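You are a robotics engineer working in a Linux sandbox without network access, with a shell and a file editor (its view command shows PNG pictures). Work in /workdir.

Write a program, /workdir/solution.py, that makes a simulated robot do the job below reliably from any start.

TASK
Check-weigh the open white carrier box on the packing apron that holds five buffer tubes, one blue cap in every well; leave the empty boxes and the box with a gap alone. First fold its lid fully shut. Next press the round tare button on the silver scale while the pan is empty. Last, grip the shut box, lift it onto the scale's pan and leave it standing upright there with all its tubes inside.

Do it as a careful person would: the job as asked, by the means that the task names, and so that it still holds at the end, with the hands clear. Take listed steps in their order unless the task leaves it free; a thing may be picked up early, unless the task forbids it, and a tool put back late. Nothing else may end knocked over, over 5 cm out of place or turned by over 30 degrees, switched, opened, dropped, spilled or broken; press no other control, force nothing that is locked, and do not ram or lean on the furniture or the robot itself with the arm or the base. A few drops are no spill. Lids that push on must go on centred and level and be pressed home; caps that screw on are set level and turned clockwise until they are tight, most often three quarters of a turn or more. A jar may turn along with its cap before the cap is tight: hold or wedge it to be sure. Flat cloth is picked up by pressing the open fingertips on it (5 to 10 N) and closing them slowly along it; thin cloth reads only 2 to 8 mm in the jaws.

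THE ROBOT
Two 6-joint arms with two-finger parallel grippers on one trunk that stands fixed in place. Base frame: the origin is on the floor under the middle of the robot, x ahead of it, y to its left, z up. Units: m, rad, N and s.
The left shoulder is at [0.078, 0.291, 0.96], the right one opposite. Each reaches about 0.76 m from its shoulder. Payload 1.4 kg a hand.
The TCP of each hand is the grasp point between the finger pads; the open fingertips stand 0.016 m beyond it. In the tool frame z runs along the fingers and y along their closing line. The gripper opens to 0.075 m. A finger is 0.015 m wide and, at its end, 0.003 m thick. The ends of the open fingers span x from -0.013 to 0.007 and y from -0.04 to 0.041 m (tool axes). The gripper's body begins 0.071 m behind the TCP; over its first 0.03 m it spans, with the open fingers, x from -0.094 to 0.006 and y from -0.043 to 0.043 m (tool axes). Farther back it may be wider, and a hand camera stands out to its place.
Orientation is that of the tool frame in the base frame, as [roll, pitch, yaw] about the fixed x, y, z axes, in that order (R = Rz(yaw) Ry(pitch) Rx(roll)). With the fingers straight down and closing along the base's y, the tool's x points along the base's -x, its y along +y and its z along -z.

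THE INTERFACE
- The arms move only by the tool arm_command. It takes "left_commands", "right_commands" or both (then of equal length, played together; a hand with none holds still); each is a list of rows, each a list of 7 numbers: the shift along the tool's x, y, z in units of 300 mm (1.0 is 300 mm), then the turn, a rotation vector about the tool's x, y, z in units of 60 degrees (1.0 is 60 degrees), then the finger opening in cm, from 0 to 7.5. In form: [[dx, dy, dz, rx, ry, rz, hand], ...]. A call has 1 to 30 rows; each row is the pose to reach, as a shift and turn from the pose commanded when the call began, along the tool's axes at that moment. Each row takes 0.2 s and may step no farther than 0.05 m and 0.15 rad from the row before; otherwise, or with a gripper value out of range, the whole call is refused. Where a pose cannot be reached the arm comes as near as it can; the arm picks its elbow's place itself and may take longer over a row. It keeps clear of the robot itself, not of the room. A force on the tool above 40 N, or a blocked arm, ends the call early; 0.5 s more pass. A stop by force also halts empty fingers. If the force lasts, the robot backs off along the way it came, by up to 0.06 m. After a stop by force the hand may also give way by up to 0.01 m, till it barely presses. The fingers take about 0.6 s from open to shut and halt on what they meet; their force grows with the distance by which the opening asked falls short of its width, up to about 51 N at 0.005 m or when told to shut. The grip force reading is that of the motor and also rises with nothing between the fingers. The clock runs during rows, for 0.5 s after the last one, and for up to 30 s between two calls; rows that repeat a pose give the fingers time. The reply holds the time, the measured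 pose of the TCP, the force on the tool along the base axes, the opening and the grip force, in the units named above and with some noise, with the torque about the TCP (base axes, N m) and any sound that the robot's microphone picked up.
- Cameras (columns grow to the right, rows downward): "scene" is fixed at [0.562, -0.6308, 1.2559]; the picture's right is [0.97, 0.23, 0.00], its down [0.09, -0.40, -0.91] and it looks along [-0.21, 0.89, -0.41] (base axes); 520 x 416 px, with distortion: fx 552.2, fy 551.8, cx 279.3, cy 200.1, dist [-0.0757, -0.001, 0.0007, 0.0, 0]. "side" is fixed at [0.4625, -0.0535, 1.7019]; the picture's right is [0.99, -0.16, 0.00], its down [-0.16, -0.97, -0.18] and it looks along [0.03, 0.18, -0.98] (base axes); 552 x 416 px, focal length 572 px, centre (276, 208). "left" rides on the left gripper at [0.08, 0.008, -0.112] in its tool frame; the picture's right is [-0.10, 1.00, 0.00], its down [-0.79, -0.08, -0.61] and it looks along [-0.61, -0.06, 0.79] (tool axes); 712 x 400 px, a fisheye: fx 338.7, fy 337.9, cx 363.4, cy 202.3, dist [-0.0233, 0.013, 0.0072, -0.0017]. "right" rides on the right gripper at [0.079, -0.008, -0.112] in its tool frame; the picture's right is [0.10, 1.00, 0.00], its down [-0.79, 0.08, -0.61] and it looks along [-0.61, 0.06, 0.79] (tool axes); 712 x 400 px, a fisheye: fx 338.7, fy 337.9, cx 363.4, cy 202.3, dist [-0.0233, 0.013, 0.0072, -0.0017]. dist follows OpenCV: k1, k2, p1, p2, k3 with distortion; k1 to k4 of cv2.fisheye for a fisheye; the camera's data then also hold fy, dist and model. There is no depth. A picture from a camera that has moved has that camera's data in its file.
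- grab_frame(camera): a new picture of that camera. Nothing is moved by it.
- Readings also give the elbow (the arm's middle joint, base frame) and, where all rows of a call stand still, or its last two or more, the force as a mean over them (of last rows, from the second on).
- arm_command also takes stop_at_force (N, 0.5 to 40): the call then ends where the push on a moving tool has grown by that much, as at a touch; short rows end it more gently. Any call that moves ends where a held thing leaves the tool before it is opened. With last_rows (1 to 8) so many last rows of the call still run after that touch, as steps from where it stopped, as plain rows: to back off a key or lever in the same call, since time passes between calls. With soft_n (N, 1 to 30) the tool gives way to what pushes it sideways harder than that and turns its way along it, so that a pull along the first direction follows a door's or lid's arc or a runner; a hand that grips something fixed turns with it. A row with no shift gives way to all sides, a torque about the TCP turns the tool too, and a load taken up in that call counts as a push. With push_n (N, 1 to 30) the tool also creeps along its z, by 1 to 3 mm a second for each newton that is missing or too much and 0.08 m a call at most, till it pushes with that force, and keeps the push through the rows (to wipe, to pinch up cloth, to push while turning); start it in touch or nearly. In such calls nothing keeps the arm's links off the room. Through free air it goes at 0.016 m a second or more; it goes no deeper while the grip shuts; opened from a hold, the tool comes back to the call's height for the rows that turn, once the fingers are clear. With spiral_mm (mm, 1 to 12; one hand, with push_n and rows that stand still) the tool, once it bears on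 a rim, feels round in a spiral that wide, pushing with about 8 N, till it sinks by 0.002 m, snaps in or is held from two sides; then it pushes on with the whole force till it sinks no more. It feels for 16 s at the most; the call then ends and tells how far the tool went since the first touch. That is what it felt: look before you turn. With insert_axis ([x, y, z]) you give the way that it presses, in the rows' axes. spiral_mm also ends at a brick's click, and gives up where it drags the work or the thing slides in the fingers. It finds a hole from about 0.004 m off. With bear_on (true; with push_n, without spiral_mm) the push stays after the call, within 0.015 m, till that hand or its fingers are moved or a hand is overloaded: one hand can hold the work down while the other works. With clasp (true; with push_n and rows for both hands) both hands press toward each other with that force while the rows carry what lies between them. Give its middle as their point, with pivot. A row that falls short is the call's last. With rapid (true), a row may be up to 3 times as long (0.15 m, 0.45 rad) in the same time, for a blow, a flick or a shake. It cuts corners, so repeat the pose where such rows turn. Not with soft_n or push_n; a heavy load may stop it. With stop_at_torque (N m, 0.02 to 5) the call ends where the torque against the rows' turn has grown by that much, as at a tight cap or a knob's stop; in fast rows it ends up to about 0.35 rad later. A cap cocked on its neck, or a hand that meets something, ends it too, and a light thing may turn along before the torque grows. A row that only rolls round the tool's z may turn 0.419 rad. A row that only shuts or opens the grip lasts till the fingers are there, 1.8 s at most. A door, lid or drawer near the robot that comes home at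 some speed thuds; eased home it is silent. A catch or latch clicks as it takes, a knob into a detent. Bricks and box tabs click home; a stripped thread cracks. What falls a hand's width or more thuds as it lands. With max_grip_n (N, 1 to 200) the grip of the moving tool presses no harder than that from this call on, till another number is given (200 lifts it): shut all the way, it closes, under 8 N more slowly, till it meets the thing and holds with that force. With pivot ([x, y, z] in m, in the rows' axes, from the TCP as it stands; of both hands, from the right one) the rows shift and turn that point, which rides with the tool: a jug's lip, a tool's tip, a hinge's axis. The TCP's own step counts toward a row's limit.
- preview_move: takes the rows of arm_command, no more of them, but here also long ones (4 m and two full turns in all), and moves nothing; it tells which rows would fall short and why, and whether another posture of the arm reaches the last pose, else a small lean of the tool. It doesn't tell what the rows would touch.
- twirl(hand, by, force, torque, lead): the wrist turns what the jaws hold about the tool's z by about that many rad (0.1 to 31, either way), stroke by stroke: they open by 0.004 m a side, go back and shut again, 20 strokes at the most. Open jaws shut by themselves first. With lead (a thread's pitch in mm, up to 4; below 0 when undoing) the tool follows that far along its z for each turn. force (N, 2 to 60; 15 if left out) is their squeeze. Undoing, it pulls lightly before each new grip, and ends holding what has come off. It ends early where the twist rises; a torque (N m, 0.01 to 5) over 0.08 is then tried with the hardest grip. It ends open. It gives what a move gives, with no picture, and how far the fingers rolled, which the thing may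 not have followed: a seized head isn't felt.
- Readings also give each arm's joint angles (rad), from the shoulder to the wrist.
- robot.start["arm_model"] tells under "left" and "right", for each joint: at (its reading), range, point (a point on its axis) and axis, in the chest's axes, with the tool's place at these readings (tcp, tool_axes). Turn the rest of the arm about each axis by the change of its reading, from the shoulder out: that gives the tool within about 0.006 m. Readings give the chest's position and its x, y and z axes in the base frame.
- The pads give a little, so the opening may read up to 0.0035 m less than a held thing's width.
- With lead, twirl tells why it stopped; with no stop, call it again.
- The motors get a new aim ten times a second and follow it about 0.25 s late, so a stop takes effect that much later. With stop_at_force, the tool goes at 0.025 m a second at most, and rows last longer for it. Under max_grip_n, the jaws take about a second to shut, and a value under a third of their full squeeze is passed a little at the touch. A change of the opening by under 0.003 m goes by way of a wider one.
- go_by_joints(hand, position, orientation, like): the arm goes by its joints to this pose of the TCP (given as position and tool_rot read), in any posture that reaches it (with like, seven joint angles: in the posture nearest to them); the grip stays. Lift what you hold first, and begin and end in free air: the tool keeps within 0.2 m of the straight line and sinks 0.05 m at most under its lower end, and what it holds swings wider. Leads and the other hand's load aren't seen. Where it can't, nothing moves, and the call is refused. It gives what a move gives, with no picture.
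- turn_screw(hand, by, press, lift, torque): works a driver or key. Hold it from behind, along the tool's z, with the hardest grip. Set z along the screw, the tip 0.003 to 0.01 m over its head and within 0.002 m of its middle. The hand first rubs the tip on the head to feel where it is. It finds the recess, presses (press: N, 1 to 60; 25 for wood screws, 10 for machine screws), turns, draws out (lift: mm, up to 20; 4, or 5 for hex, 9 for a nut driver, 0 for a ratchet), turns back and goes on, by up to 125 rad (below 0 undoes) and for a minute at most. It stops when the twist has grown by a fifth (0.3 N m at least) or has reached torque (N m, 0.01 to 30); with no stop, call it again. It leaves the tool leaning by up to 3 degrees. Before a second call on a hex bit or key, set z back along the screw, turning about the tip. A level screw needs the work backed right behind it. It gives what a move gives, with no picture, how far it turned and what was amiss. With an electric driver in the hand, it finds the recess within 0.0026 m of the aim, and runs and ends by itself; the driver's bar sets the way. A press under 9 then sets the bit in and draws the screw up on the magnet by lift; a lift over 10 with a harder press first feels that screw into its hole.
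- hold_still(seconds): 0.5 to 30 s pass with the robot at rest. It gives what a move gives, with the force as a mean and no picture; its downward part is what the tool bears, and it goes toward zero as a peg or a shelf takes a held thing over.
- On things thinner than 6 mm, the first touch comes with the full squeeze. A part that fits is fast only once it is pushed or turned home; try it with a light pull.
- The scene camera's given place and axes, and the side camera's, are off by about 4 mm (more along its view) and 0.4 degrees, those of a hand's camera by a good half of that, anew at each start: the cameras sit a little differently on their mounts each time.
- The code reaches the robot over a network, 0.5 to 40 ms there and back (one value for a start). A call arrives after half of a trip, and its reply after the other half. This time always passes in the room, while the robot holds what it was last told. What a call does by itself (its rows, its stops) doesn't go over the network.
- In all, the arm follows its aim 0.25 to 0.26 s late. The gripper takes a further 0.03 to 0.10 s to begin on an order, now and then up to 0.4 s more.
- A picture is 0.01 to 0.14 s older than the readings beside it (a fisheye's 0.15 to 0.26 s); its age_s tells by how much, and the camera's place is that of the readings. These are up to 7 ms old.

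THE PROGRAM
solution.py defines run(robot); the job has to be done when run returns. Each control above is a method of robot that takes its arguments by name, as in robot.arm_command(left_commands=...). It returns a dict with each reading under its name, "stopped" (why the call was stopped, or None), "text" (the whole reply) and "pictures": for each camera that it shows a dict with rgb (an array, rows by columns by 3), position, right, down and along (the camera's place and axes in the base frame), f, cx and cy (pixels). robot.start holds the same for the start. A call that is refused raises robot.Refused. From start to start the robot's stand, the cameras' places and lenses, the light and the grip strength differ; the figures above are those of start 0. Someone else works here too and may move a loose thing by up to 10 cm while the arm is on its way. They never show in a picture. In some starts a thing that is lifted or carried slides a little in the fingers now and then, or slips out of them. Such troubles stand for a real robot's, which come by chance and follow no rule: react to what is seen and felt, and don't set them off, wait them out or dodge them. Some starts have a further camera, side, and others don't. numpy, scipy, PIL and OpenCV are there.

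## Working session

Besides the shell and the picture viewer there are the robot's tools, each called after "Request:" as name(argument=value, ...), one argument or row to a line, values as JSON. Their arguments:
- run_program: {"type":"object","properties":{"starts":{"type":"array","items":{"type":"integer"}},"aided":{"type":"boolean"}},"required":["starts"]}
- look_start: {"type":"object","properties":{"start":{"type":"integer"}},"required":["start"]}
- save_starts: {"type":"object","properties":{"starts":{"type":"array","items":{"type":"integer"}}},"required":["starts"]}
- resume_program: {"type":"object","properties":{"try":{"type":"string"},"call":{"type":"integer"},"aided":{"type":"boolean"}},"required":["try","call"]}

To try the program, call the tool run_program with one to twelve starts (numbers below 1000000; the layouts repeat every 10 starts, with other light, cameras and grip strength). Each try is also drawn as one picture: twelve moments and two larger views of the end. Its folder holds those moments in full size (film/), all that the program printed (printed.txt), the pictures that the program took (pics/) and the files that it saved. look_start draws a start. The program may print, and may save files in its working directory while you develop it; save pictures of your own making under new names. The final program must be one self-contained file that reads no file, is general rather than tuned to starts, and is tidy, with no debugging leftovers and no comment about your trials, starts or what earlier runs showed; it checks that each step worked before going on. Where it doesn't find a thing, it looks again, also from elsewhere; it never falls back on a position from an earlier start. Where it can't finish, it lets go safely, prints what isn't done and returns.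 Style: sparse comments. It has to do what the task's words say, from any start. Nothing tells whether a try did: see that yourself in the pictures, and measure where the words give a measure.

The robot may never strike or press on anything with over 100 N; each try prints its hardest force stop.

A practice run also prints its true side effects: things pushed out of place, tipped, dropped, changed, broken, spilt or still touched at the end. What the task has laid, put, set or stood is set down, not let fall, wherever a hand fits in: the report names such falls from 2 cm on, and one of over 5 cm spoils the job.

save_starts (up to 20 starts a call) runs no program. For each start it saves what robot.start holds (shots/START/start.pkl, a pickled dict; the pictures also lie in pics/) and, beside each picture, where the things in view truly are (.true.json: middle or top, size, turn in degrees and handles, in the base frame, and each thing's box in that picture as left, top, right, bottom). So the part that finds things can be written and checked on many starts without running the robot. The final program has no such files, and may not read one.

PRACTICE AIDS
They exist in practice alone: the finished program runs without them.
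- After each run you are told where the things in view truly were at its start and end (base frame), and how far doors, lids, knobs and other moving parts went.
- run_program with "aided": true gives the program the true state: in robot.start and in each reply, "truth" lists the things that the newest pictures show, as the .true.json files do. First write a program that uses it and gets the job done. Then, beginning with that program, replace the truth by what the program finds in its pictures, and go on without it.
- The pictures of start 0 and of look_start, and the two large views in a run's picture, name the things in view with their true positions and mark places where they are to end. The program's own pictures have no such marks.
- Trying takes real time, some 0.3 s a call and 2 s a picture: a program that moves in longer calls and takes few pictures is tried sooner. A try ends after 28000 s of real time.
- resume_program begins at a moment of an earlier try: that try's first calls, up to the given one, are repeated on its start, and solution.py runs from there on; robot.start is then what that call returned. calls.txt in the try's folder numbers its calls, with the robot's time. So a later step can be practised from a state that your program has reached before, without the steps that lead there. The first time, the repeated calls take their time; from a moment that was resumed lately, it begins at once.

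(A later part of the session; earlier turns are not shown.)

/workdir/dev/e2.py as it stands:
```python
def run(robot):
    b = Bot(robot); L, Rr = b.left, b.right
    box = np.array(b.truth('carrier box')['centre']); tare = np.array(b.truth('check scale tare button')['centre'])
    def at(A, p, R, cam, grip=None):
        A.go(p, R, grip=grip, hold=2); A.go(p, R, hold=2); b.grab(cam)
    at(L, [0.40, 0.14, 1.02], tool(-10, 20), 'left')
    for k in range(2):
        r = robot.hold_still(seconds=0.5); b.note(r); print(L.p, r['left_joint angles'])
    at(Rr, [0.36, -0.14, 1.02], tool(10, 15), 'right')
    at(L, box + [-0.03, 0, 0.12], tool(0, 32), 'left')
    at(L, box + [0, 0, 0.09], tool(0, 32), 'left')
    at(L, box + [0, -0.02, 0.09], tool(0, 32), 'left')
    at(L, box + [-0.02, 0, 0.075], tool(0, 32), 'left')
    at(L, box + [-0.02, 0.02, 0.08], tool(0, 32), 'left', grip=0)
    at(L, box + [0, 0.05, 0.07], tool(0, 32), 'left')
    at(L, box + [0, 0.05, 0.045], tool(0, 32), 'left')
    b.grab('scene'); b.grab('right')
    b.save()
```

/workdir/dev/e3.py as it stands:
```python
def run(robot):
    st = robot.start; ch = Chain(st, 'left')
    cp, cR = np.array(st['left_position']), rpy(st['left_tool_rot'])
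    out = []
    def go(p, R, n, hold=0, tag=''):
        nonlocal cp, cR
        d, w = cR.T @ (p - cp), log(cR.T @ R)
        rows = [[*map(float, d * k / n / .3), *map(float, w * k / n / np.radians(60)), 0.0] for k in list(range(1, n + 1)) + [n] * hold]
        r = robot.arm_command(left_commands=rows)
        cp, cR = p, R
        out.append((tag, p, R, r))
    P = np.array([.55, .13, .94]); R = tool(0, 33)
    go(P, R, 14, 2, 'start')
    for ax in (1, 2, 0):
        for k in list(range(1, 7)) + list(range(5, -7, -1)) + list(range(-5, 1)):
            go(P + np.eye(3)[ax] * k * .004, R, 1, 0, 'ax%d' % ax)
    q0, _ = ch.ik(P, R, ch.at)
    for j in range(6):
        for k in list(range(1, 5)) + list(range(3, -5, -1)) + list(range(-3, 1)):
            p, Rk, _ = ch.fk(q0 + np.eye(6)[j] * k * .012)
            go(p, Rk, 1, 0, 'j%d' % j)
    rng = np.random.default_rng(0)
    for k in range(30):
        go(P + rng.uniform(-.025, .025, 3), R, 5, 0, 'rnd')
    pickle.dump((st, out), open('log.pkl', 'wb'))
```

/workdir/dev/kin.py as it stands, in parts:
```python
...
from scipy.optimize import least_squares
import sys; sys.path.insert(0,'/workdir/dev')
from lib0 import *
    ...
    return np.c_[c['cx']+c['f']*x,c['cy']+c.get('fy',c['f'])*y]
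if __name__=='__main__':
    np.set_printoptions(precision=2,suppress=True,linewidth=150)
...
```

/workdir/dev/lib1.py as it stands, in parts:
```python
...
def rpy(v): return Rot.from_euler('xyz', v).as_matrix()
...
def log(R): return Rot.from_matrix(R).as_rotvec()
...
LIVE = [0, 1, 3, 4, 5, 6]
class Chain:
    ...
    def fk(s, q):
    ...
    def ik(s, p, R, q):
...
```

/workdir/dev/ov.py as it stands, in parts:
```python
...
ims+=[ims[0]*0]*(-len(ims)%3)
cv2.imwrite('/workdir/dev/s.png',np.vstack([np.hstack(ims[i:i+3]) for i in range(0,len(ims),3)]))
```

```bash
cd /workdir; cat > dev/a3.py <<'E'
import sys; sys.path.insert(0,'/workdir/dev')
from lib1 import *
np.set_printoptions(precision=1,suppress=True,linewidth=170)
def plot(series,W=1500,H=170):
    ims=[]
    for name,ys in series:
        im=np.full((H,W,3),255,np.uint8); lo=min(y.min() for y in ys);hi=max(y.max() for y in ys)
        f=lambda y:(H-8-(y-lo)/(hi-lo+1e-9)*(H-16))
        cv2.line(im,(0,int(f(0))),(W,int(f(0))),(200,200,200),1)
        for y,c in zip(ys,[(0,0,255),(255,0,0),(0,150,0),(0,0,0)]):
            cv2.polylines(im,[np.c_[np.linspace(0,W-1,len(y)),f(y)].astype(np.int32)],False,c,1,cv2.LINE_AA)
        cv2.putText(im,f'{name} {lo:.1f}..{hi:.1f}',(5,15),0,.5,(0,0,0),1); ims.append(im)
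    cv2.imwrite('/workdir/dev/s.png',np.vstack(ims))
if __name__=='__main__':
  for f in sys.argv[1:]:
    st,out=pickle.load(open(f,'rb')); ch=Chain(st,'left'); q=ch.at
    QC=[];QM=[];T=[];QR=[]
    for tag,p,R,r in out:
        q,_=ch.ik(p,R,q); qm,_=ch.ik(np.array(r['left_position']),rpy(r['left_tool_rot']),q)
        J=ch.fk(qm)[2]; QC.append(q);QM.append(qm);T.append(J.T@np.r_[r['left_force'],r['left_wrist_torque']]);QR.append(np.array(r['left_joint angles'])[LIVE])
    QC,QM,T,QR=map(np.array,(QC,QM,T,QR))
    print('ik-vs-read',(QM-QR).mean(0)*1e3,(QM-QR).std(0)*1e3)
    for j in range(6):
        e=(QC-QM)[:,j]; A=np.c_[T[:,j],np.ones(len(e))]; k=np.linalg.lstsq(A,e,rcond=None)[0]
        print(j,'err mrad',np.percentile(e,[2,25,50,75,98])*1e3,'per Nm',k*1e3,'res',(e-A@k).std()*1e3)
    plot([(f'j{j} cmd(red) meas(blue) err(green)',[(QC[:,j]-QC[0,j])*1e3,(QM[:,j]-QC[0,j])*1e3,(QC-QM)[:,j]*1e3]) if 0 else (f'j{j} err(green), dcmd(red)',[np.clip(np.diff(QC[:,j],prepend=QC[0,j])*1e3,-25,25),0*QC[:,j],(QC-QM)[:,j]*1e3]) for j in range(6)])
E
python3 dev/a3.py runs/004_start3/log.pkl runs/004_start1/log.pkl
```

```text
ik-vs-read [-0.5  0.3 -0.6  0.3 -0.4 -0.4] [0.6 1.  1.7 1.5 1.  0.9]
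0 err mrad [-5.6 -2.7  0.6  2.6  4.6] per Nm [-3.6 -0.1] res 2.776932818271841
1 err mrad [-20.9  -9.3  -1.    8.7  17.9] per Nm [ 4.9 -1.7] res 9.830719301114113
2 err mrad [-21.2 -10.3  -0.9   1.5  11.1] per Nm [-2.7 -3. ] res 6.986498353031506
3 err mrad [-7.6 -2.2  1.5 11.2 16.9] per Nm [2. 3.] res 6.603402151463569
4 err mrad [-8.4 -4.8 -1.1  0.9  6.5] per Nm [11.4 -1.4] res 4.0022213288352555
5 err mrad [-7.  -1.8 -0.   1.9  7.6] per Nm [-8.6 -0. ] res 3.3508850117207722
ik-vs-read [ 0.2  0.4 -0.6  0.3 -0.2  0.4] [0.7 1.  1.6 1.4 1.  0.9]
0 err mrad [-5.5 -2.4 -1.   0.5  3.9] per Nm [-3.1 -1. ] res 2.107062108622542
1 err mrad [-20.6 -10.   -1.3   4.9  12.3] per Nm [ 2.7 -3.1] res 9.041565753504322
2 err mrad [-13.5  -3.7   2.    6.   16.9] per Nm [-2.1  2. ] res 6.46743670370875
3 err mrad [-14.   -4.6   0.8   4.1  11.6] per Nm [ 1.4 -0.3] res 6.340485377117539
4 err mrad [-9.6 -4.9 -0.8  2.6  9.9] per Nm [ 8.5 -0.5] res 5.343526592433623
5 err mrad [-7.6 -3.9 -2.2  0.4  5. ] per Nm [-12.2  -1.7] res 3.22780072787205
```

View /workdir/dev/s.png

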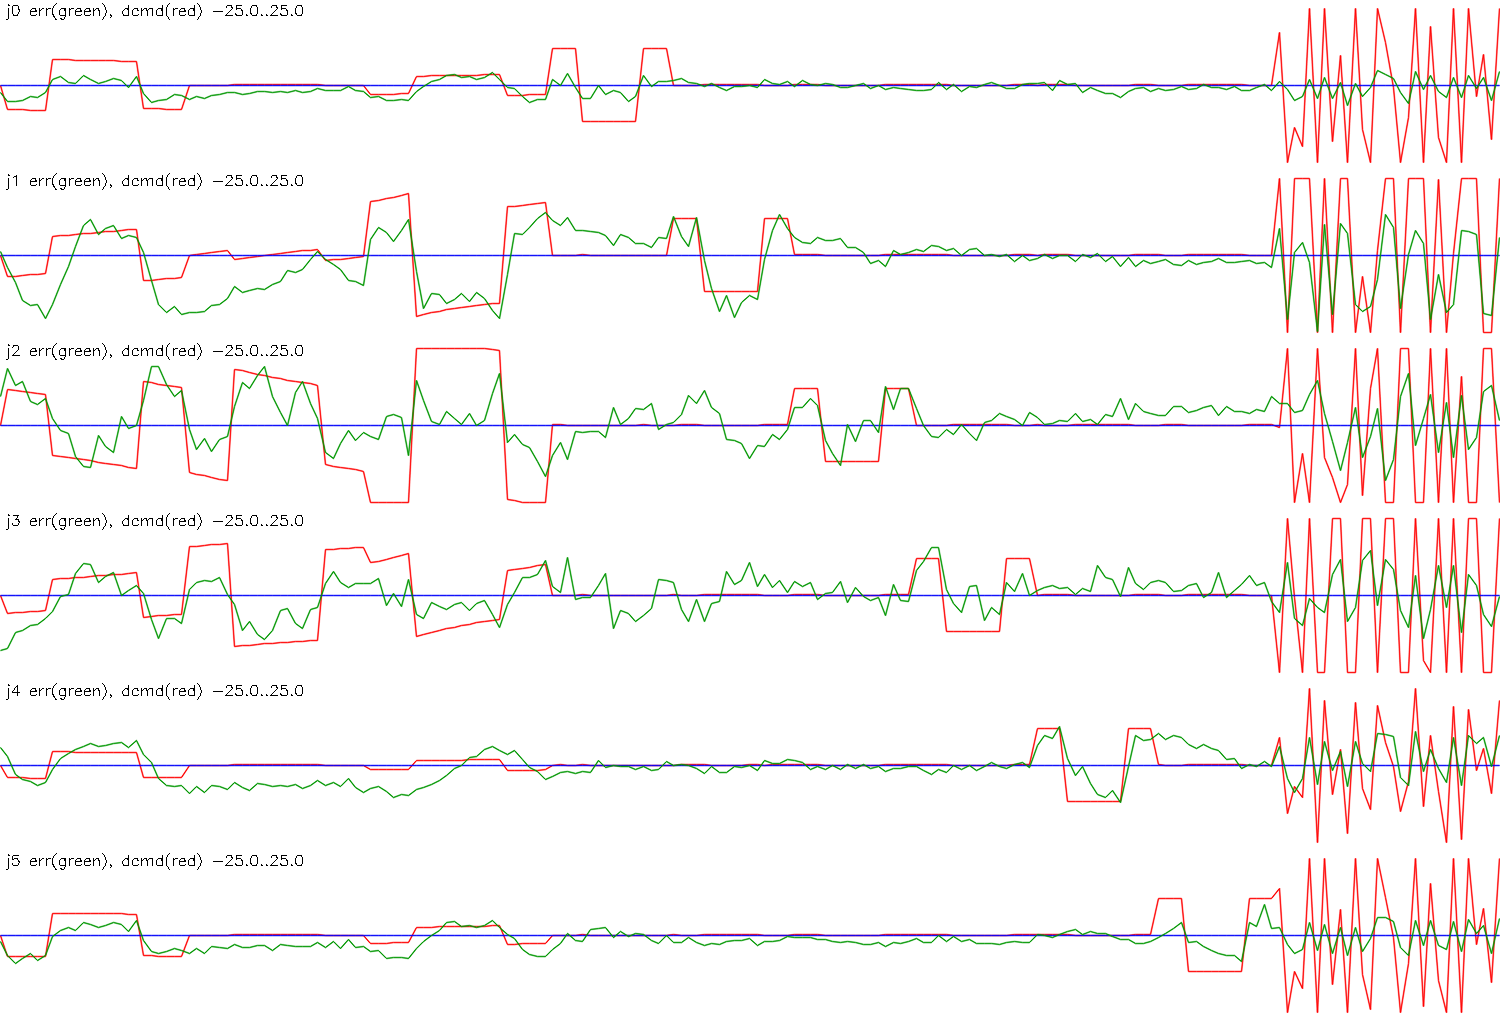

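```bash
cd /workdir; cat > dev/a3b.py <<'E'
from a3 import *
ser=[]
for f in sys.argv[1:]:
    st,out=pickle.load(open(f,'rb'))
    P=np.array([o[1] for o in out]);M=np.array([o[3]['left_position'] for o in out]);F=np.array([o[3]['left_force'] for o in out])
    for k in range(3): ser.append(('xyz'[k]+' cmd red, meas blue, err green',[(P-P[0])[:,k]*1e3,(M-P[0])[:,k]*1e3,(M-P)[:,k]*1e3]))
    print(np.diff([o[3]['t'] for o in out])[:30])
plot(ser)
E
cd dev; python3 a3b.py ../runs/004_start3/log.pkl ../runs/004_start1/log.pkl
```

```text
[0.7 0.7 0.8 0.7 0.7 0.8 0.7 0.7 0.8 0.7 0.7 0.8 0.7 0.7 0.8 0.7 0.7 0.8 0.7 0.7 0.8 0.7 0.7 0.8 0.7 0.9 0.8 0.7 0.7 0.8]
[0.7 0.7 0.8 0.7 0.8 0.7 0.7 0.8 0.7 0.7 0.7 0.8 0.7 0.8 0.7 0.7 0.8 0.7 0.7 0.8 0.7 0.7 0.8 0.7 0.7 0.8 0.7 0.7 0.8 0.7]
```

View /workdir/dev/s.png

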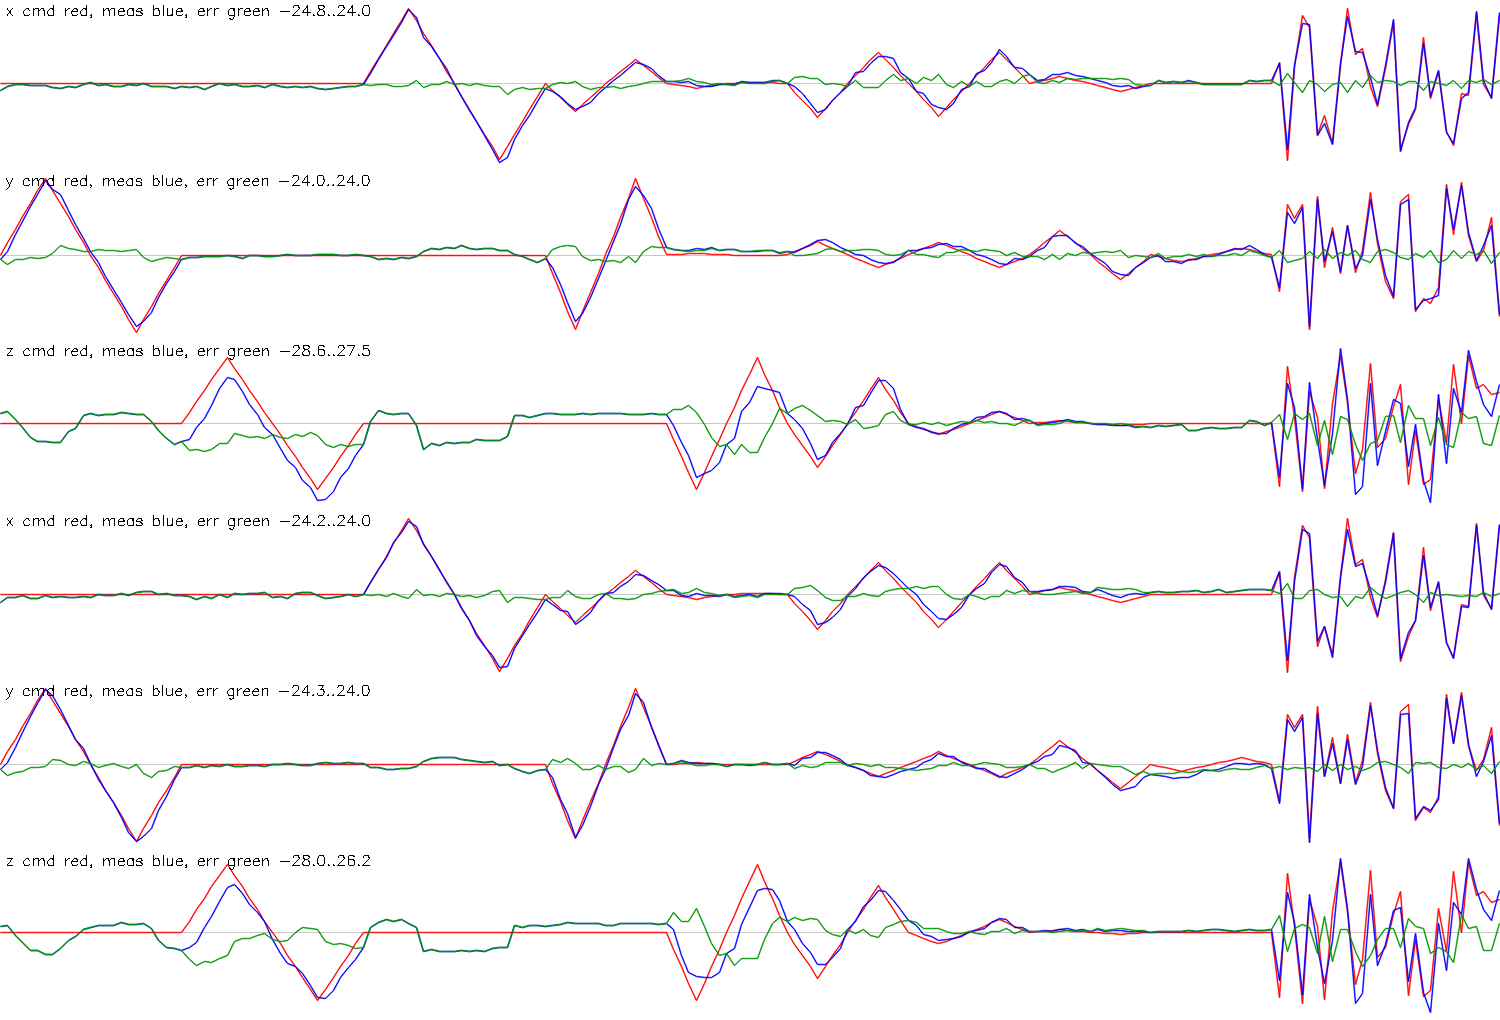

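```bash
cd /workdir
python3 - <<'E'
import cv2,numpy as np,glob
fs=[sorted(glob.glob(f'runs/003_start{i}/pics/*_left.png')) for i in range(4)]
ims=[]
for i,k,x0 in((0,5,280),(2,5,280),(3,6,240),(2,8,200)):
    im=cv2.imread(fs[i][k])[0:200,x0:x0+170]
    ims.append(cv2.resize(im,None,fx=3,fy=3,interpolation=cv2.INTER_CUBIC))
a=np.hstack(ims); f=a.astype(float); bl=(f[...,0]-(f[...,1]+f[...,2])/2)
cv2.imwrite('dev/s.png',np.vstack([a,np.repeat(np.clip(128+3*bl,0,255)[...,None],3,2).astype(np.uint8)]))
E
```

```text
(no output)
```

View /workdir/dev/s.png

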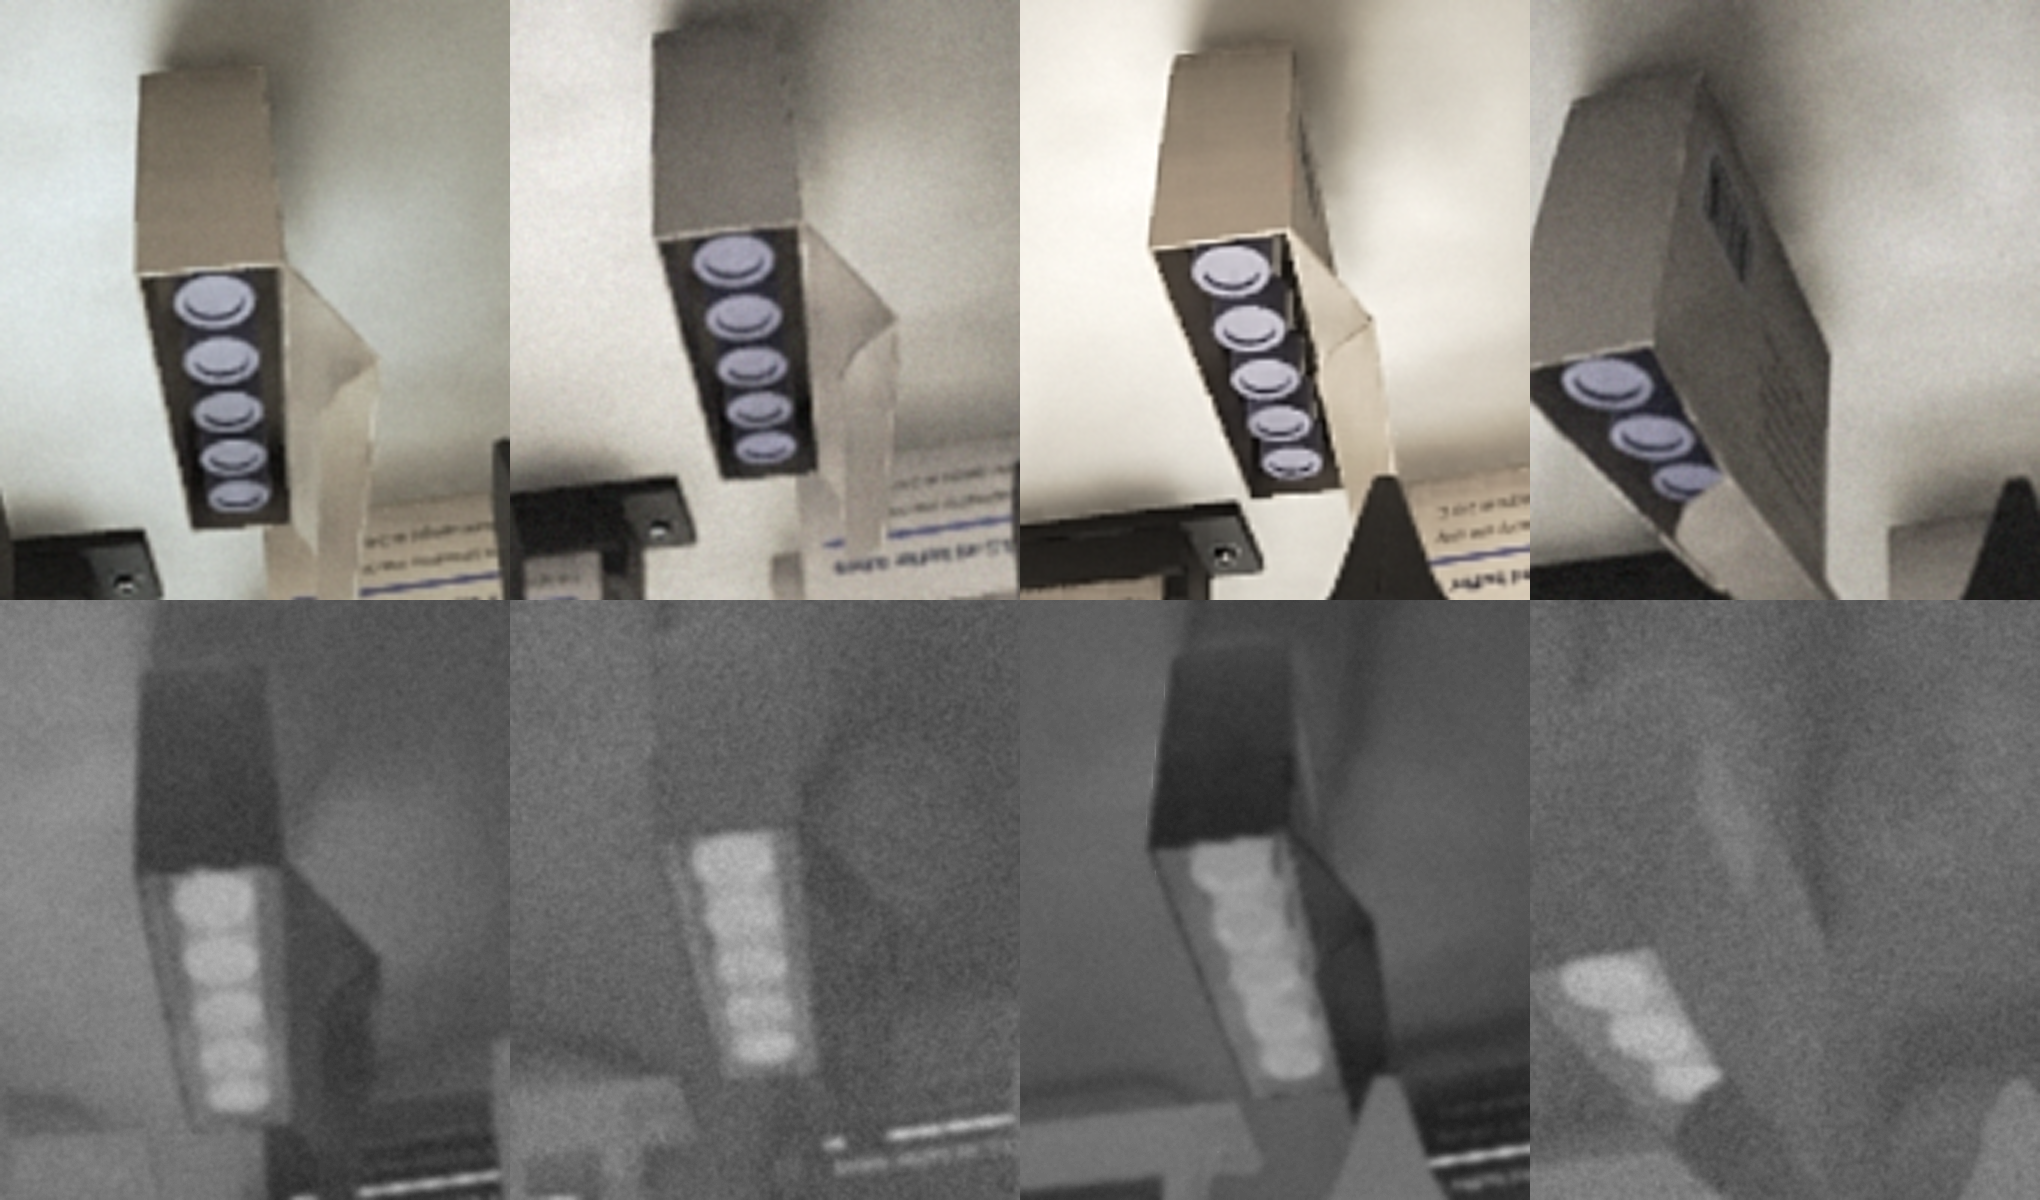

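```bash
cd /workdir; mkdir -p src; cat > src/a_geom.py <<'E'
import cv2
import numpy as np
from scipy.ndimage import map_coordinates
from scipy.spatial.transform import Rotation

BENCH = 0.82
BOX_L, BOX_W, BOX_H = 0.080, 0.022, 0.051
CAP_PITCH, CAP_R, CAP_DEPTH = 0.015, 0.0063, 0.002
LID, FLAP = 0.022, 0.010
UP = np.array([0.0, 0.0, 1.0])


def rot(v):
    return cv2.Rodrigues(np.asarray(v, float))[0]


def rotvec(R):
    return Rotation.from_matrix(R).as_rotvec()


def turn_z(deg):
    return rot([0, 0, np.radians(deg)])


def heading(v):
    return np.degrees(np.arctan2(v[1], v[0]))


def wrap(deg, period=360.0):
    return (deg + period / 2) % period - period / 2


def norm(v):
    return float(np.linalg.norm(v))


def tool_axes(yaw, tilt):
    """Fingers down, swung by tilt toward the heading yaw, closing level."""
    return turn_z(yaw) @ rot([0, -np.radians(tilt), 0]) @ np.diag([-1.0, 1.0, -1.0])


class Pose:
    def __init__(self, p, R):
        self.p, self.R = np.array(p, float), np.array(R, float)

    def __call__(self, points):
        return np.asarray(points, float) @ self.R.T + self.p

    def __mul__(self, other):
        return Pose(self(other.p), self.R @ other.R)

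    def inverse(self):
        return Pose(-self.R.T @ self.p, self.R.T)

    def nudged(self, x):
        return Pose(self.p + x[:3], rot(x[3:6]) @ self.R)

    def level(self):
        return Pose(self.p, turn_z(self.yaw))

    @property
    def yaw(self):
        return heading(self.R[:, 0])

    @property
    def lean(self):
        return np.degrees(np.arccos(np.clip(self.R[2, 2], -1, 1)))


class View:
    """One picture with its camera."""

    def __init__(self, picture):
        self.data = picture
        self.eye = np.array(picture["position"], float)
        axes = np.array([picture[k] for k in ("right", "down", "along")], float)
        self.axes = Rotation.from_matrix(axes).as_matrix()
        self.rgb = np.asarray(picture["rgb"], np.float32)
        self.logs = np.log(cv2.GaussianBlur(self.rgb, (0, 0), 0.7) + 25.0)
        self.gray = self.logs.mean(2)
        self.blue = self.logs[..., 2] - self.logs[..., :2].mean(2)
        self.free = np.ones(self.gray.shape, np.float32)

    def project(self, points):
        c = self.data
        X = (np.asarray(points, float) - self.eye) @ self.axes.T
        k = c.get("dist", np.zeros(5))
        if c.get("model") == "fisheye":
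            r = np.maximum(np.hypot(X[..., 0], X[..., 1]), 1e-9)
            a = np.arctan2(r, X[..., 2])
            s = np.minimum(a, 1.3) ** 2
            g = a * (1 + s * (k[0] + s * (k[1] + s * (k[2] + s * k[3])))) / r
            x, y = X[..., 0] * g, X[..., 1] * g
        else:
            depth = np.maximum(X[..., 2], 1e-3)
            x, y = X[..., 0] / depth, X[..., 1] / depth
            s = np.minimum(x * x + y * y, 1.0)
            g = 1 + s * (k[0] + s * (k[1] + s * k[4]))
            x, y = (x * g + 2 * k[2] * x * y + k[3] * (s + 2 * x * x),
                    y * g + 2 * k[3] * x * y + k[2] * (s + 2 * y * y))
        return np.stack([c["cx"] + c["f"] * x, c["cy"] + c.get("fy", c["f"]) * y], -1)

    @staticmethod
    def sample(image, uv, outside=np.nan):
        return map_coordinates(image, [uv[..., 1], uv[..., 0]], order=1, cval=outside)

    def at(self, image, points, outside=np.nan):
        return self.sample(image, self.project(points), outside)

    def plan(self, z, low, high, cell):
        """Pixel maps that show the level z from straight above; rows run along x."""
        x, y = np.meshgrid(np.arange(low[0], high[0], cell), np.arange(low[1], high[1], cell), indexing="ij")
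        points = np.stack([x, y, np.full_like(x, z)], -1)
        return points, self.project(points).astype(np.float32)


def warp(image, uv):
    return cv2.remap(image, uv[..., 0], uv[..., 1], cv2.INTER_LINEAR, borderMode=cv2.BORDER_REPLICATE)


def blur(image, sigma):
    return cv2.GaussianBlur(image, (0, 0), sigma)


def shifted(image, d):
    M = np.float32([[1, 0, -d[1]], [0, 1, -d[0]]])
    return cv2.warpAffine(image, M, image.shape[::-1], borderMode=cv2.BORDER_REPLICATE)
E
cat > src/b_box.py <<'E'


def cap_rows(view, low, high, count=3):
    """Likeliest places of five blue caps in a row, as poses of the box's mouth."""
    cell = 0.002
    points, uv = view.plan(BENCH + BOX_H - CAP_DEPTH, low, high, cell)
    seen = view.sample(view.free, uv, 0.0).astype(np.float32)
    blue, gray = warp(view.blue, uv), warp(view.gray, uv)
    blue = blur(blue - np.median(blue[seen > 0.5]) if seen.any() else blue, 1.2)
    red = warp(view.logs[..., 0] - view.logs[..., 1], uv)
    lavender = blue - 2 * np.maximum(-blur(red, 1.2) - 0.05, 0)
    gray = blur(gray, 0.8)
    best = np.full(blue.shape, -9.0, np.float32)
    best_yaw = np.zeros(blue.shape)
    for yaw in range(-90, 90, 5):
        along = turn_z(yaw)[:2, 0] / cell
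        across = turn_z(yaw)[:2, 1] / cell
        for scale in (0.88, 1.0, 1.13):
            side = np.maximum(shifted(lavender, across * 0.014 * scale), shifted(lavender, -across * 0.014 * scale))
            walls = (shifted(gray, across * 0.008 * scale) + shifted(gray, -across * 0.008 * scale)) / 2
            cap = (np.minimum(lavender - np.maximum(side, 0), 0.15) + 0.1 * np.clip(gray - walls, -0.5, 0.5)) * seen
            caps = np.array([shifted(cap, along * k * CAP_PITCH * scale) for k in range(-2, 3)])
            beyond = sum(np.maximum(shifted(lavender, along * k * CAP_PITCH * scale), 0) for k in (-3.2, 3.2))
            score = (caps.min(0) + caps.mean(0)) / 2 - 0.3 * beyond
            best_yaw[score > best] = yaw
            best = np.maximum(best, score)
    found = []
    for _ in range(count):
        i, j = np.unravel_index(best.argmax(), best.shape)
        found.append((float(best[i, j]), Pose(points[i, j] + CAP_DEPTH * UP, turn_z(best_yaw[i, j]))))
        cv2.circle(best, (int(j), int(i)), int(0.03 / cell), -9.0, -1)
    return found


class Outline:
    """Short pieces of a model's edges. A sign of +1 says that it is brighter toward `side`, 0 leaves it open."""

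    SAMPLES = np.linspace(-0.5, 0.5, 5)

    def __init__(self):
        self.points, self.sides, self.signs, self.names = [], [], [], []

    def add(self, name, points, side, sign):
        self.points.append(points)
        self.sides.append(np.broadcast_to(side, points.shape))
        self.signs.append(sign)
        self.names.append(name)

    def line(self, name, a, b, side, sign=0, piece=0.009):
        a, b = np.array(a, float), np.array(b, float)
        n = max(1, round(norm(b - a) / piece))
        for k in range(n):
            t = 0.06 + 0.88 * (k + 0.5 + 0.8 * self.SAMPLES) / n
            self.add(name, a + t[:, None] * (b - a), np.array(side, float), sign)

    def circle(self, name, centre, radius, sign, pieces=6):
        for k in range(pieces):
            a = 2 * np.pi * (k + 0.8 * self.SAMPLES) / pieces
            out = np.stack([np.cos(a), np.sin(a), 0 * a], -1)
            self.add(name, centre + radius * out, out, sign)

    def done(self):
        self.points, self.sides, self.signs, self.names = map(np.array, (self.points, self.sides, self.signs, self.names))
        return self


def edge_profiles(view, outline, pose, reach, image=None):
    """Brightness slope across each piece of the outline, over offsets of up to `reach` pixels."""
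    uv = view.project(pose(outline.points))
    tangent = np.gradient(uv, axis=1)
    normal = np.stack([-tangent[..., 1], tangent[..., 0]], -1)
    normal /= np.maximum(np.linalg.norm(normal, axis=-1, keepdims=True), 1e-9)
    toward = view.project(pose(outline.points + 1e-3 * outline.sides)) - uv
    normal *= np.where((normal * toward).sum(-1, keepdims=True) < 0, -1, 1)
    offsets = np.arange(-reach - 1, reach + 1.01, 0.5)
    where = uv[:, :, None] + normal[:, :, None] * offsets[:, None]
    values = view.sample(view.gray if image is None else image, where).mean(1)
    slope = np.nan_to_num(values[:, 4:] - values[:, :-4])
    slope *= view.sample(view.free, where, 0.0).min(1)[:, 2:-2] > 0.9
    signs = outline.signs[:, None]
    strength = np.where(signs == 0, np.abs(slope), np.maximum(slope * signs, 0))
    return uv, normal, offsets[2:-2], strength


def fit_outline(view, outline_at, guess, shift_sd, turn_sd, reaches=(7, 5, 4, 3, 2, 2, 2), anchor=None):
    """Moves a model's pose till its edges lie on those of the picture. Gives the pose and each piece's support."""
    pose, anchor = guess, anchor or guess
    prior = 1 / np.r_[np.broadcast_to(shift_sd, 3), np.radians(np.broadcast_to(turn_sd, 3))]
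    for reach in reaches:
        outline = outline_at(pose)
        uv, normal, offsets, strength = edge_profiles(view, outline, pose, reach)
        peak = (np.sqrt(strength) * np.exp(-0.5 * (offsets / reach) ** 2)).argmax(1)
        rows = np.arange(len(peak))
        for _ in range(3):
            peak = np.clip(peak, 1, len(offsets) - 2)
            peak = peak + np.array([strength[rows, peak + k] for k in (-1, 0, 1)]).argmax(0) - 1
        inside = (peak > 0) & (peak < len(offsets) - 1)
        peak = np.clip(peak, 1, len(offsets) - 2)
        a, b, c = (strength[rows, peak + k] for k in (-1, 0, 1))
        target = offsets[peak] + 0.25 * np.clip((c - a) / np.maximum(2 * b - a - c, 1e-6), -1, 1)
        trust = np.clip((b - 0.02) / 0.12, 0, 1) * inside
        steps = np.diag([1e-4] * 3 + [1e-3] * 3)
        J = np.stack([((view.project(pose.nudged(s)(outline.points)) - uv) * normal).sum(-1).mean(1) / s.sum()
                      for s in steps], 1)
        away = np.r_[pose.p - anchor.p, rotvec(pose.R @ anchor.R.T)]
        x, scale = np.zeros(6), float(reach)
        for _ in range(6):
            w = trust / (1 + ((target - J @ x) / scale) ** 2) ** 2 / (0.3 * reach) ** 2
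            x = np.linalg.solve(J.T @ (J * w[:, None]) + np.diag(prior ** 2), J.T @ (w * target) - prior ** 2 * away)
            scale = max(0.7 * scale, 0.4 * reach)
        pose = pose.nudged(x)
    miss = target - J @ x
    return pose, dict(zip(*np.unique(outline.names, return_counts=True))), outline, trust * np.exp(-0.5 * (miss / 0.8) ** 2)


def box_outline(eye, shut):
    """Edges of the carton seen from `eye`. Origin: middle of the mouth; x along the row, y toward the hinge."""
    a, b, h = BOX_L / 2, BOX_W / 2, BOX_H
    o = Outline()
    ends = [s for s in (-1, 1) if s * eye[0] > a + 0.004]
    faces = [s for s in (-1, 1) if s * eye[1] > b + 0.008]
    for s in ends:
        o.line("foot", (s * a, -b, -h), (s * a, b, -h), (0, 0, -1))
    for t in faces:
        o.line("foot", (-a, t * b, -h), (a, t * b, -h), (0, 0, -1))
    for s in (-1, 1):
        for t in (-1, 1):
            if s in ends or t in faces:
                o.line("post", (s * a, t * b, -h), (s * a, t * b, 0), (s, t, 0))
    if shut:
        for s in (-1, 1):
            o.line("top", (s * a, -b, 0), (s * a, b, 0), (s, 0, 0))
            o.line("top", (-a, s * b, 0), (a, s * b, 0), (0, s, 0))
        return o.done()
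    a, b = a - 0.0006, b - 0.0006
    for s in (-1, 1):
        o.line("rim", (s * a, -b, 0), (s * a, b, 0), (s, 0, 0), 1, 0.006)
        o.line("rim", (-a, s * b, 0), (a, s * b, 0), (0, s, 0), 1)
    for k in range(-2, 3):
        o.circle("cap", np.array([k * CAP_PITCH, 0, -CAP_DEPTH]), CAP_R, -1)
    return o.done()


def fit_box(view, guess, shut, shift_sd=0.01, turn_sd=4.0, **options):
    return fit_outline(view, lambda pose: box_outline(pose.inverse()(view.eye), shut), guess, shift_sd, turn_sd, **options)
E
cat > dev/v.py <<'E'
import sys,glob,pickle,time
import numpy as np
np.set_printoptions(precision=1,suppress=True,linewidth=170)
for _f in sorted(glob.glob('/workdir/src/[a-f]_*.py')): exec(compile(open(_f).read(),_f,'exec'))
def draw(view,outline,pose,sup=None,size=200,k=2,centre=None):
    c=view.project(pose(outline.points).reshape(-1,3).mean(0) if centre is None else centre); o=np.round(c-size/2).astype(int)
    M=np.float32([[k,0,-k*o[0]+(k-1)/2],[0,k,-k*o[1]+(k-1)/2]])
    im=cv2.warpAffine(view.rgb[...,::-1].astype(np.uint8),M,(size*k,size*k),flags=cv2.INTER_CUBIC)
    uv=(view.project(pose(outline.points))-o)*k+(k-1)/2
    for i,u in enumerate(uv):
        s=1 if sup is None else sup[i]
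        cv2.polylines(im,[(u*16).astype(np.int32)],False,(0,255*float(s),255*float(1-s)),1,cv2.LINE_AA,4)
    return im
def label(im,t):
    im=np.ascontiguousarray(im); cv2.putText(im,t,(3,14),0,.45,(0,0,0),3); cv2.putText(im,t,(3,14),0,.45,(0,255,255),1); return im
def sheet(ims,cols,out='/workdir/dev/s.png'):
    ims=ims+[ims[0]*0]*(-len(ims)%cols)
    cv2.imwrite(out,np.vstack([np.hstack(ims[i:i+cols]) for i in range(0,len(ims),cols)]))
E
cat > dev/t1.py <<'E'
from v import *
ims=[]
for i,b in enumerate(((.6,.15),(.55,.05),(.55,.1),(.6,.15))):
    L=pickle.load(open(f'/workdir/runs/003_start{i}/log.pkl','rb'))
    pics=[r['pictures']['left'] for r in L[1:] if 'left' in r.get('pictures',{})]
    for k,pic in enumerate(pics[:7]):
        v=View(pic); t0=time.time(); c=cap_rows(v,(.35,-.2),(.9,.4)); t1=time.time()
        p,_,o,sup=fit_box(v,c[0][1],False)
        print(i,k,[round(s,3) for s,_ in c],(c[0][1].p-[*b,.871])*1e3,round(c[0][1].yaw),'fit',(p.p-[*b,.871])*1e3,np.degrees(rotvec(p.R)),round(sup.mean(),2),'%.2f %.2f'%(t1-t0,time.time()-t1))
        if k in(0,2,4,6): ims.append(label(draw(v,o,p,sup,size=190),f'{i} {k}'))
sheet(ims,4)
E
cd dev; python3 t1.py
```

```text
0 0 [0.138, 0.053, 0.043] [ 20. -16.   0.] 0 fit [ 22.6 -17.   -2.3] [-1.3 -3.7 -1.9] 0.81 0.47 0.02
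0 1 [0.167, 0.054, 0.053] [12. -4.  0.] 0 fit [11.4 -5.5  0.8] [-0.  -3.7 -1.8] 0.8 0.43 0.02
0 2 [0.163, 0.058, 0.053] [12. -2.  0.] 0 fit [10.6 -3.9 -0.5] [-0.9 -4.4 -1.9] 0.72 0.41 0.02
0 3 [0.169, 0.063, 0.059] [12. -6.  0.] 0 fit [ 7.8 -6.5  2.6] [-1.5 -3.1 -2.3] 0.76 0.41 0.02
0 4 [0.146, 0.134, 0.062] [14. -4.  0.] 0 fit [ 9.5 -4.7  2.3] [-0.7 -3.8 -1.8] 0.79 0.41 0.02
0 5 [0.143, 0.114, 0.058] [10. -4.  0.] -5 fit [ 7.4 -4.5  3.1] [-0.4 -3.2 -1.9] 0.73 0.42 0.02
0 6 [0.096, 0.066, 0.056] [ 8. -6.  0.] -5 fit [ 4.2 -2.5  2.5] [ 0.  -2.9 -2.3] 0.67 0.42 0.02
1 0 [0.094, 0.086, 0.042] [-36.  20.   0.] 0 fit [-10.7  10.  -23.3] [ 2.5  4.8 -2.6] 0.69 0.42 0.02
1 1 [0.16, 0.076, 0.076] [-12.  12.   0.] 0 fit [  1.4  12.6 -13.5] [ 2.7  3.3 -1.3] 0.63 0.44 0.02
1 2 [0.161, 0.091, 0.079] [-6. 12.  0.] 0 fit [ 3.3 11.9 -9.4] [ 2.5  3.9 -1.5] 0.66 0.43 0.02
1 3 [0.195, 0.075, 0.068] [-4.  8.  0.] 0 fit [ 6.1  9.  -7.7] [ 2.9  3.2 -1.9] 0.71 0.43 0.02
1 4 [0.161, 0.092, 0.068] [-12.  12.   0.] 0 fit [  2.6  12.2 -10.9] [ 3.9  4.2 -1.3] 0.68 0.43 0.02
1 5 [0.147, 0.098, 0.082] [-14.  14.   0.] 0 fit [  2.2  10.6 -12.8] [ 3.3  4.1 -1.8] 0.7 0.44 0.02
1 6 [0.12, 0.094, 0.084] [-16.  14.   0.] 0 fit [  0.7   9.3 -13.3] [ 3.   4.1 -1.7] 0.6 0.43 0.02
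2 0 [0.142, 0.08, 0.073] [-4.  4.  0.] 0 fit [ 4.   2.  -5.9] [0.  1.  0.4] 0.74 0.43 0.02
2 1 [0.171, 0.067, 0.062] [4. 0. 0.] 0 fit [ 4.5 -0.7 -3.3] [-1.1  0.1  0.2] 0.73 0.45 0.02
2 2 [0.179, 0.074, 0.06] [4. 2. 0.] 0 fit [ 5.6  1.8 -3. ] [ 0.6 -0.2  0.8] 0.71 0.47 0.02
2 3 [0.194, 0.077, 0.057] [-2.  0.  0.] 0 fit [ 2.3 -0.3 -1.1] [-0.7  0.5  0.5] 0.71 0.47 0.02
2 4 [0.177, 0.123, 0.086] [4. 2. 0.] 0 fit [ 7.4  1.9 -2.7] [-0.6 -0.1  0.8] 0.78 0.44 0.02
2 5 [0.168, 0.08, 0.069] [2. 0. 0.] 0 fit [ 4.5 -0.1 -1.9] [-0.5  0.3  0.8] 0.69 0.42 0.02
2 6 [0.106, 0.079, 0.069] [ 2. -2.  0.] 0 fit [ 3.1  0.1 -0.5] [-0.3  0.7  0.3] 0.64 0.41 0.02
3 0 [0.149, 0.087, 0.056] [ 24. -18.   0.] 0 fit [ 16.7 -17.3   4.3] [-0.6 -2.6 -0.5] 0.73 0.42 0.02
3 1 [0.17, 0.053, 0.049] [16. -4.  0.] 0 fit [11.  -5.2  4.6] [-1.7 -3.5 -0.5] 0.82 0.43 0.02
3 2 [0.169, 0.073, 0.064] [14. -4.  0.] 0 fit [ 9.1 -4.9  4.1] [-1.5 -3.5 -0.6] 0.8 0.41 0.02
3 3 [0.18, 0.089, 0.064] [14. -6.  0.] 0 fit [ 7.4 -7.5  5.6] [-1.7 -2.9 -0.8] 0.78 0.41 0.02
3 4 [0.158, 0.132, 0.099] [22. -4.  0.] 0 fit [ 9.  -4.   6.2] [-1.6 -3.4 -0.5] 0.83 0.40 0.02
3 5 [0.16, 0.12, 0.093] [22. -6.  0.] 0 fit [ 7.5 -4.   7.6] [-1.2 -3.  -0.4] 0.75 0.42 0.02
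3 6 [0.103, 0.091, 0.066] [16. -8.  0.] -5 fit [ 5.4 -2.1  6.7] [-0.8 -2.7 -0.7] 0.7 0.45 0.02
```

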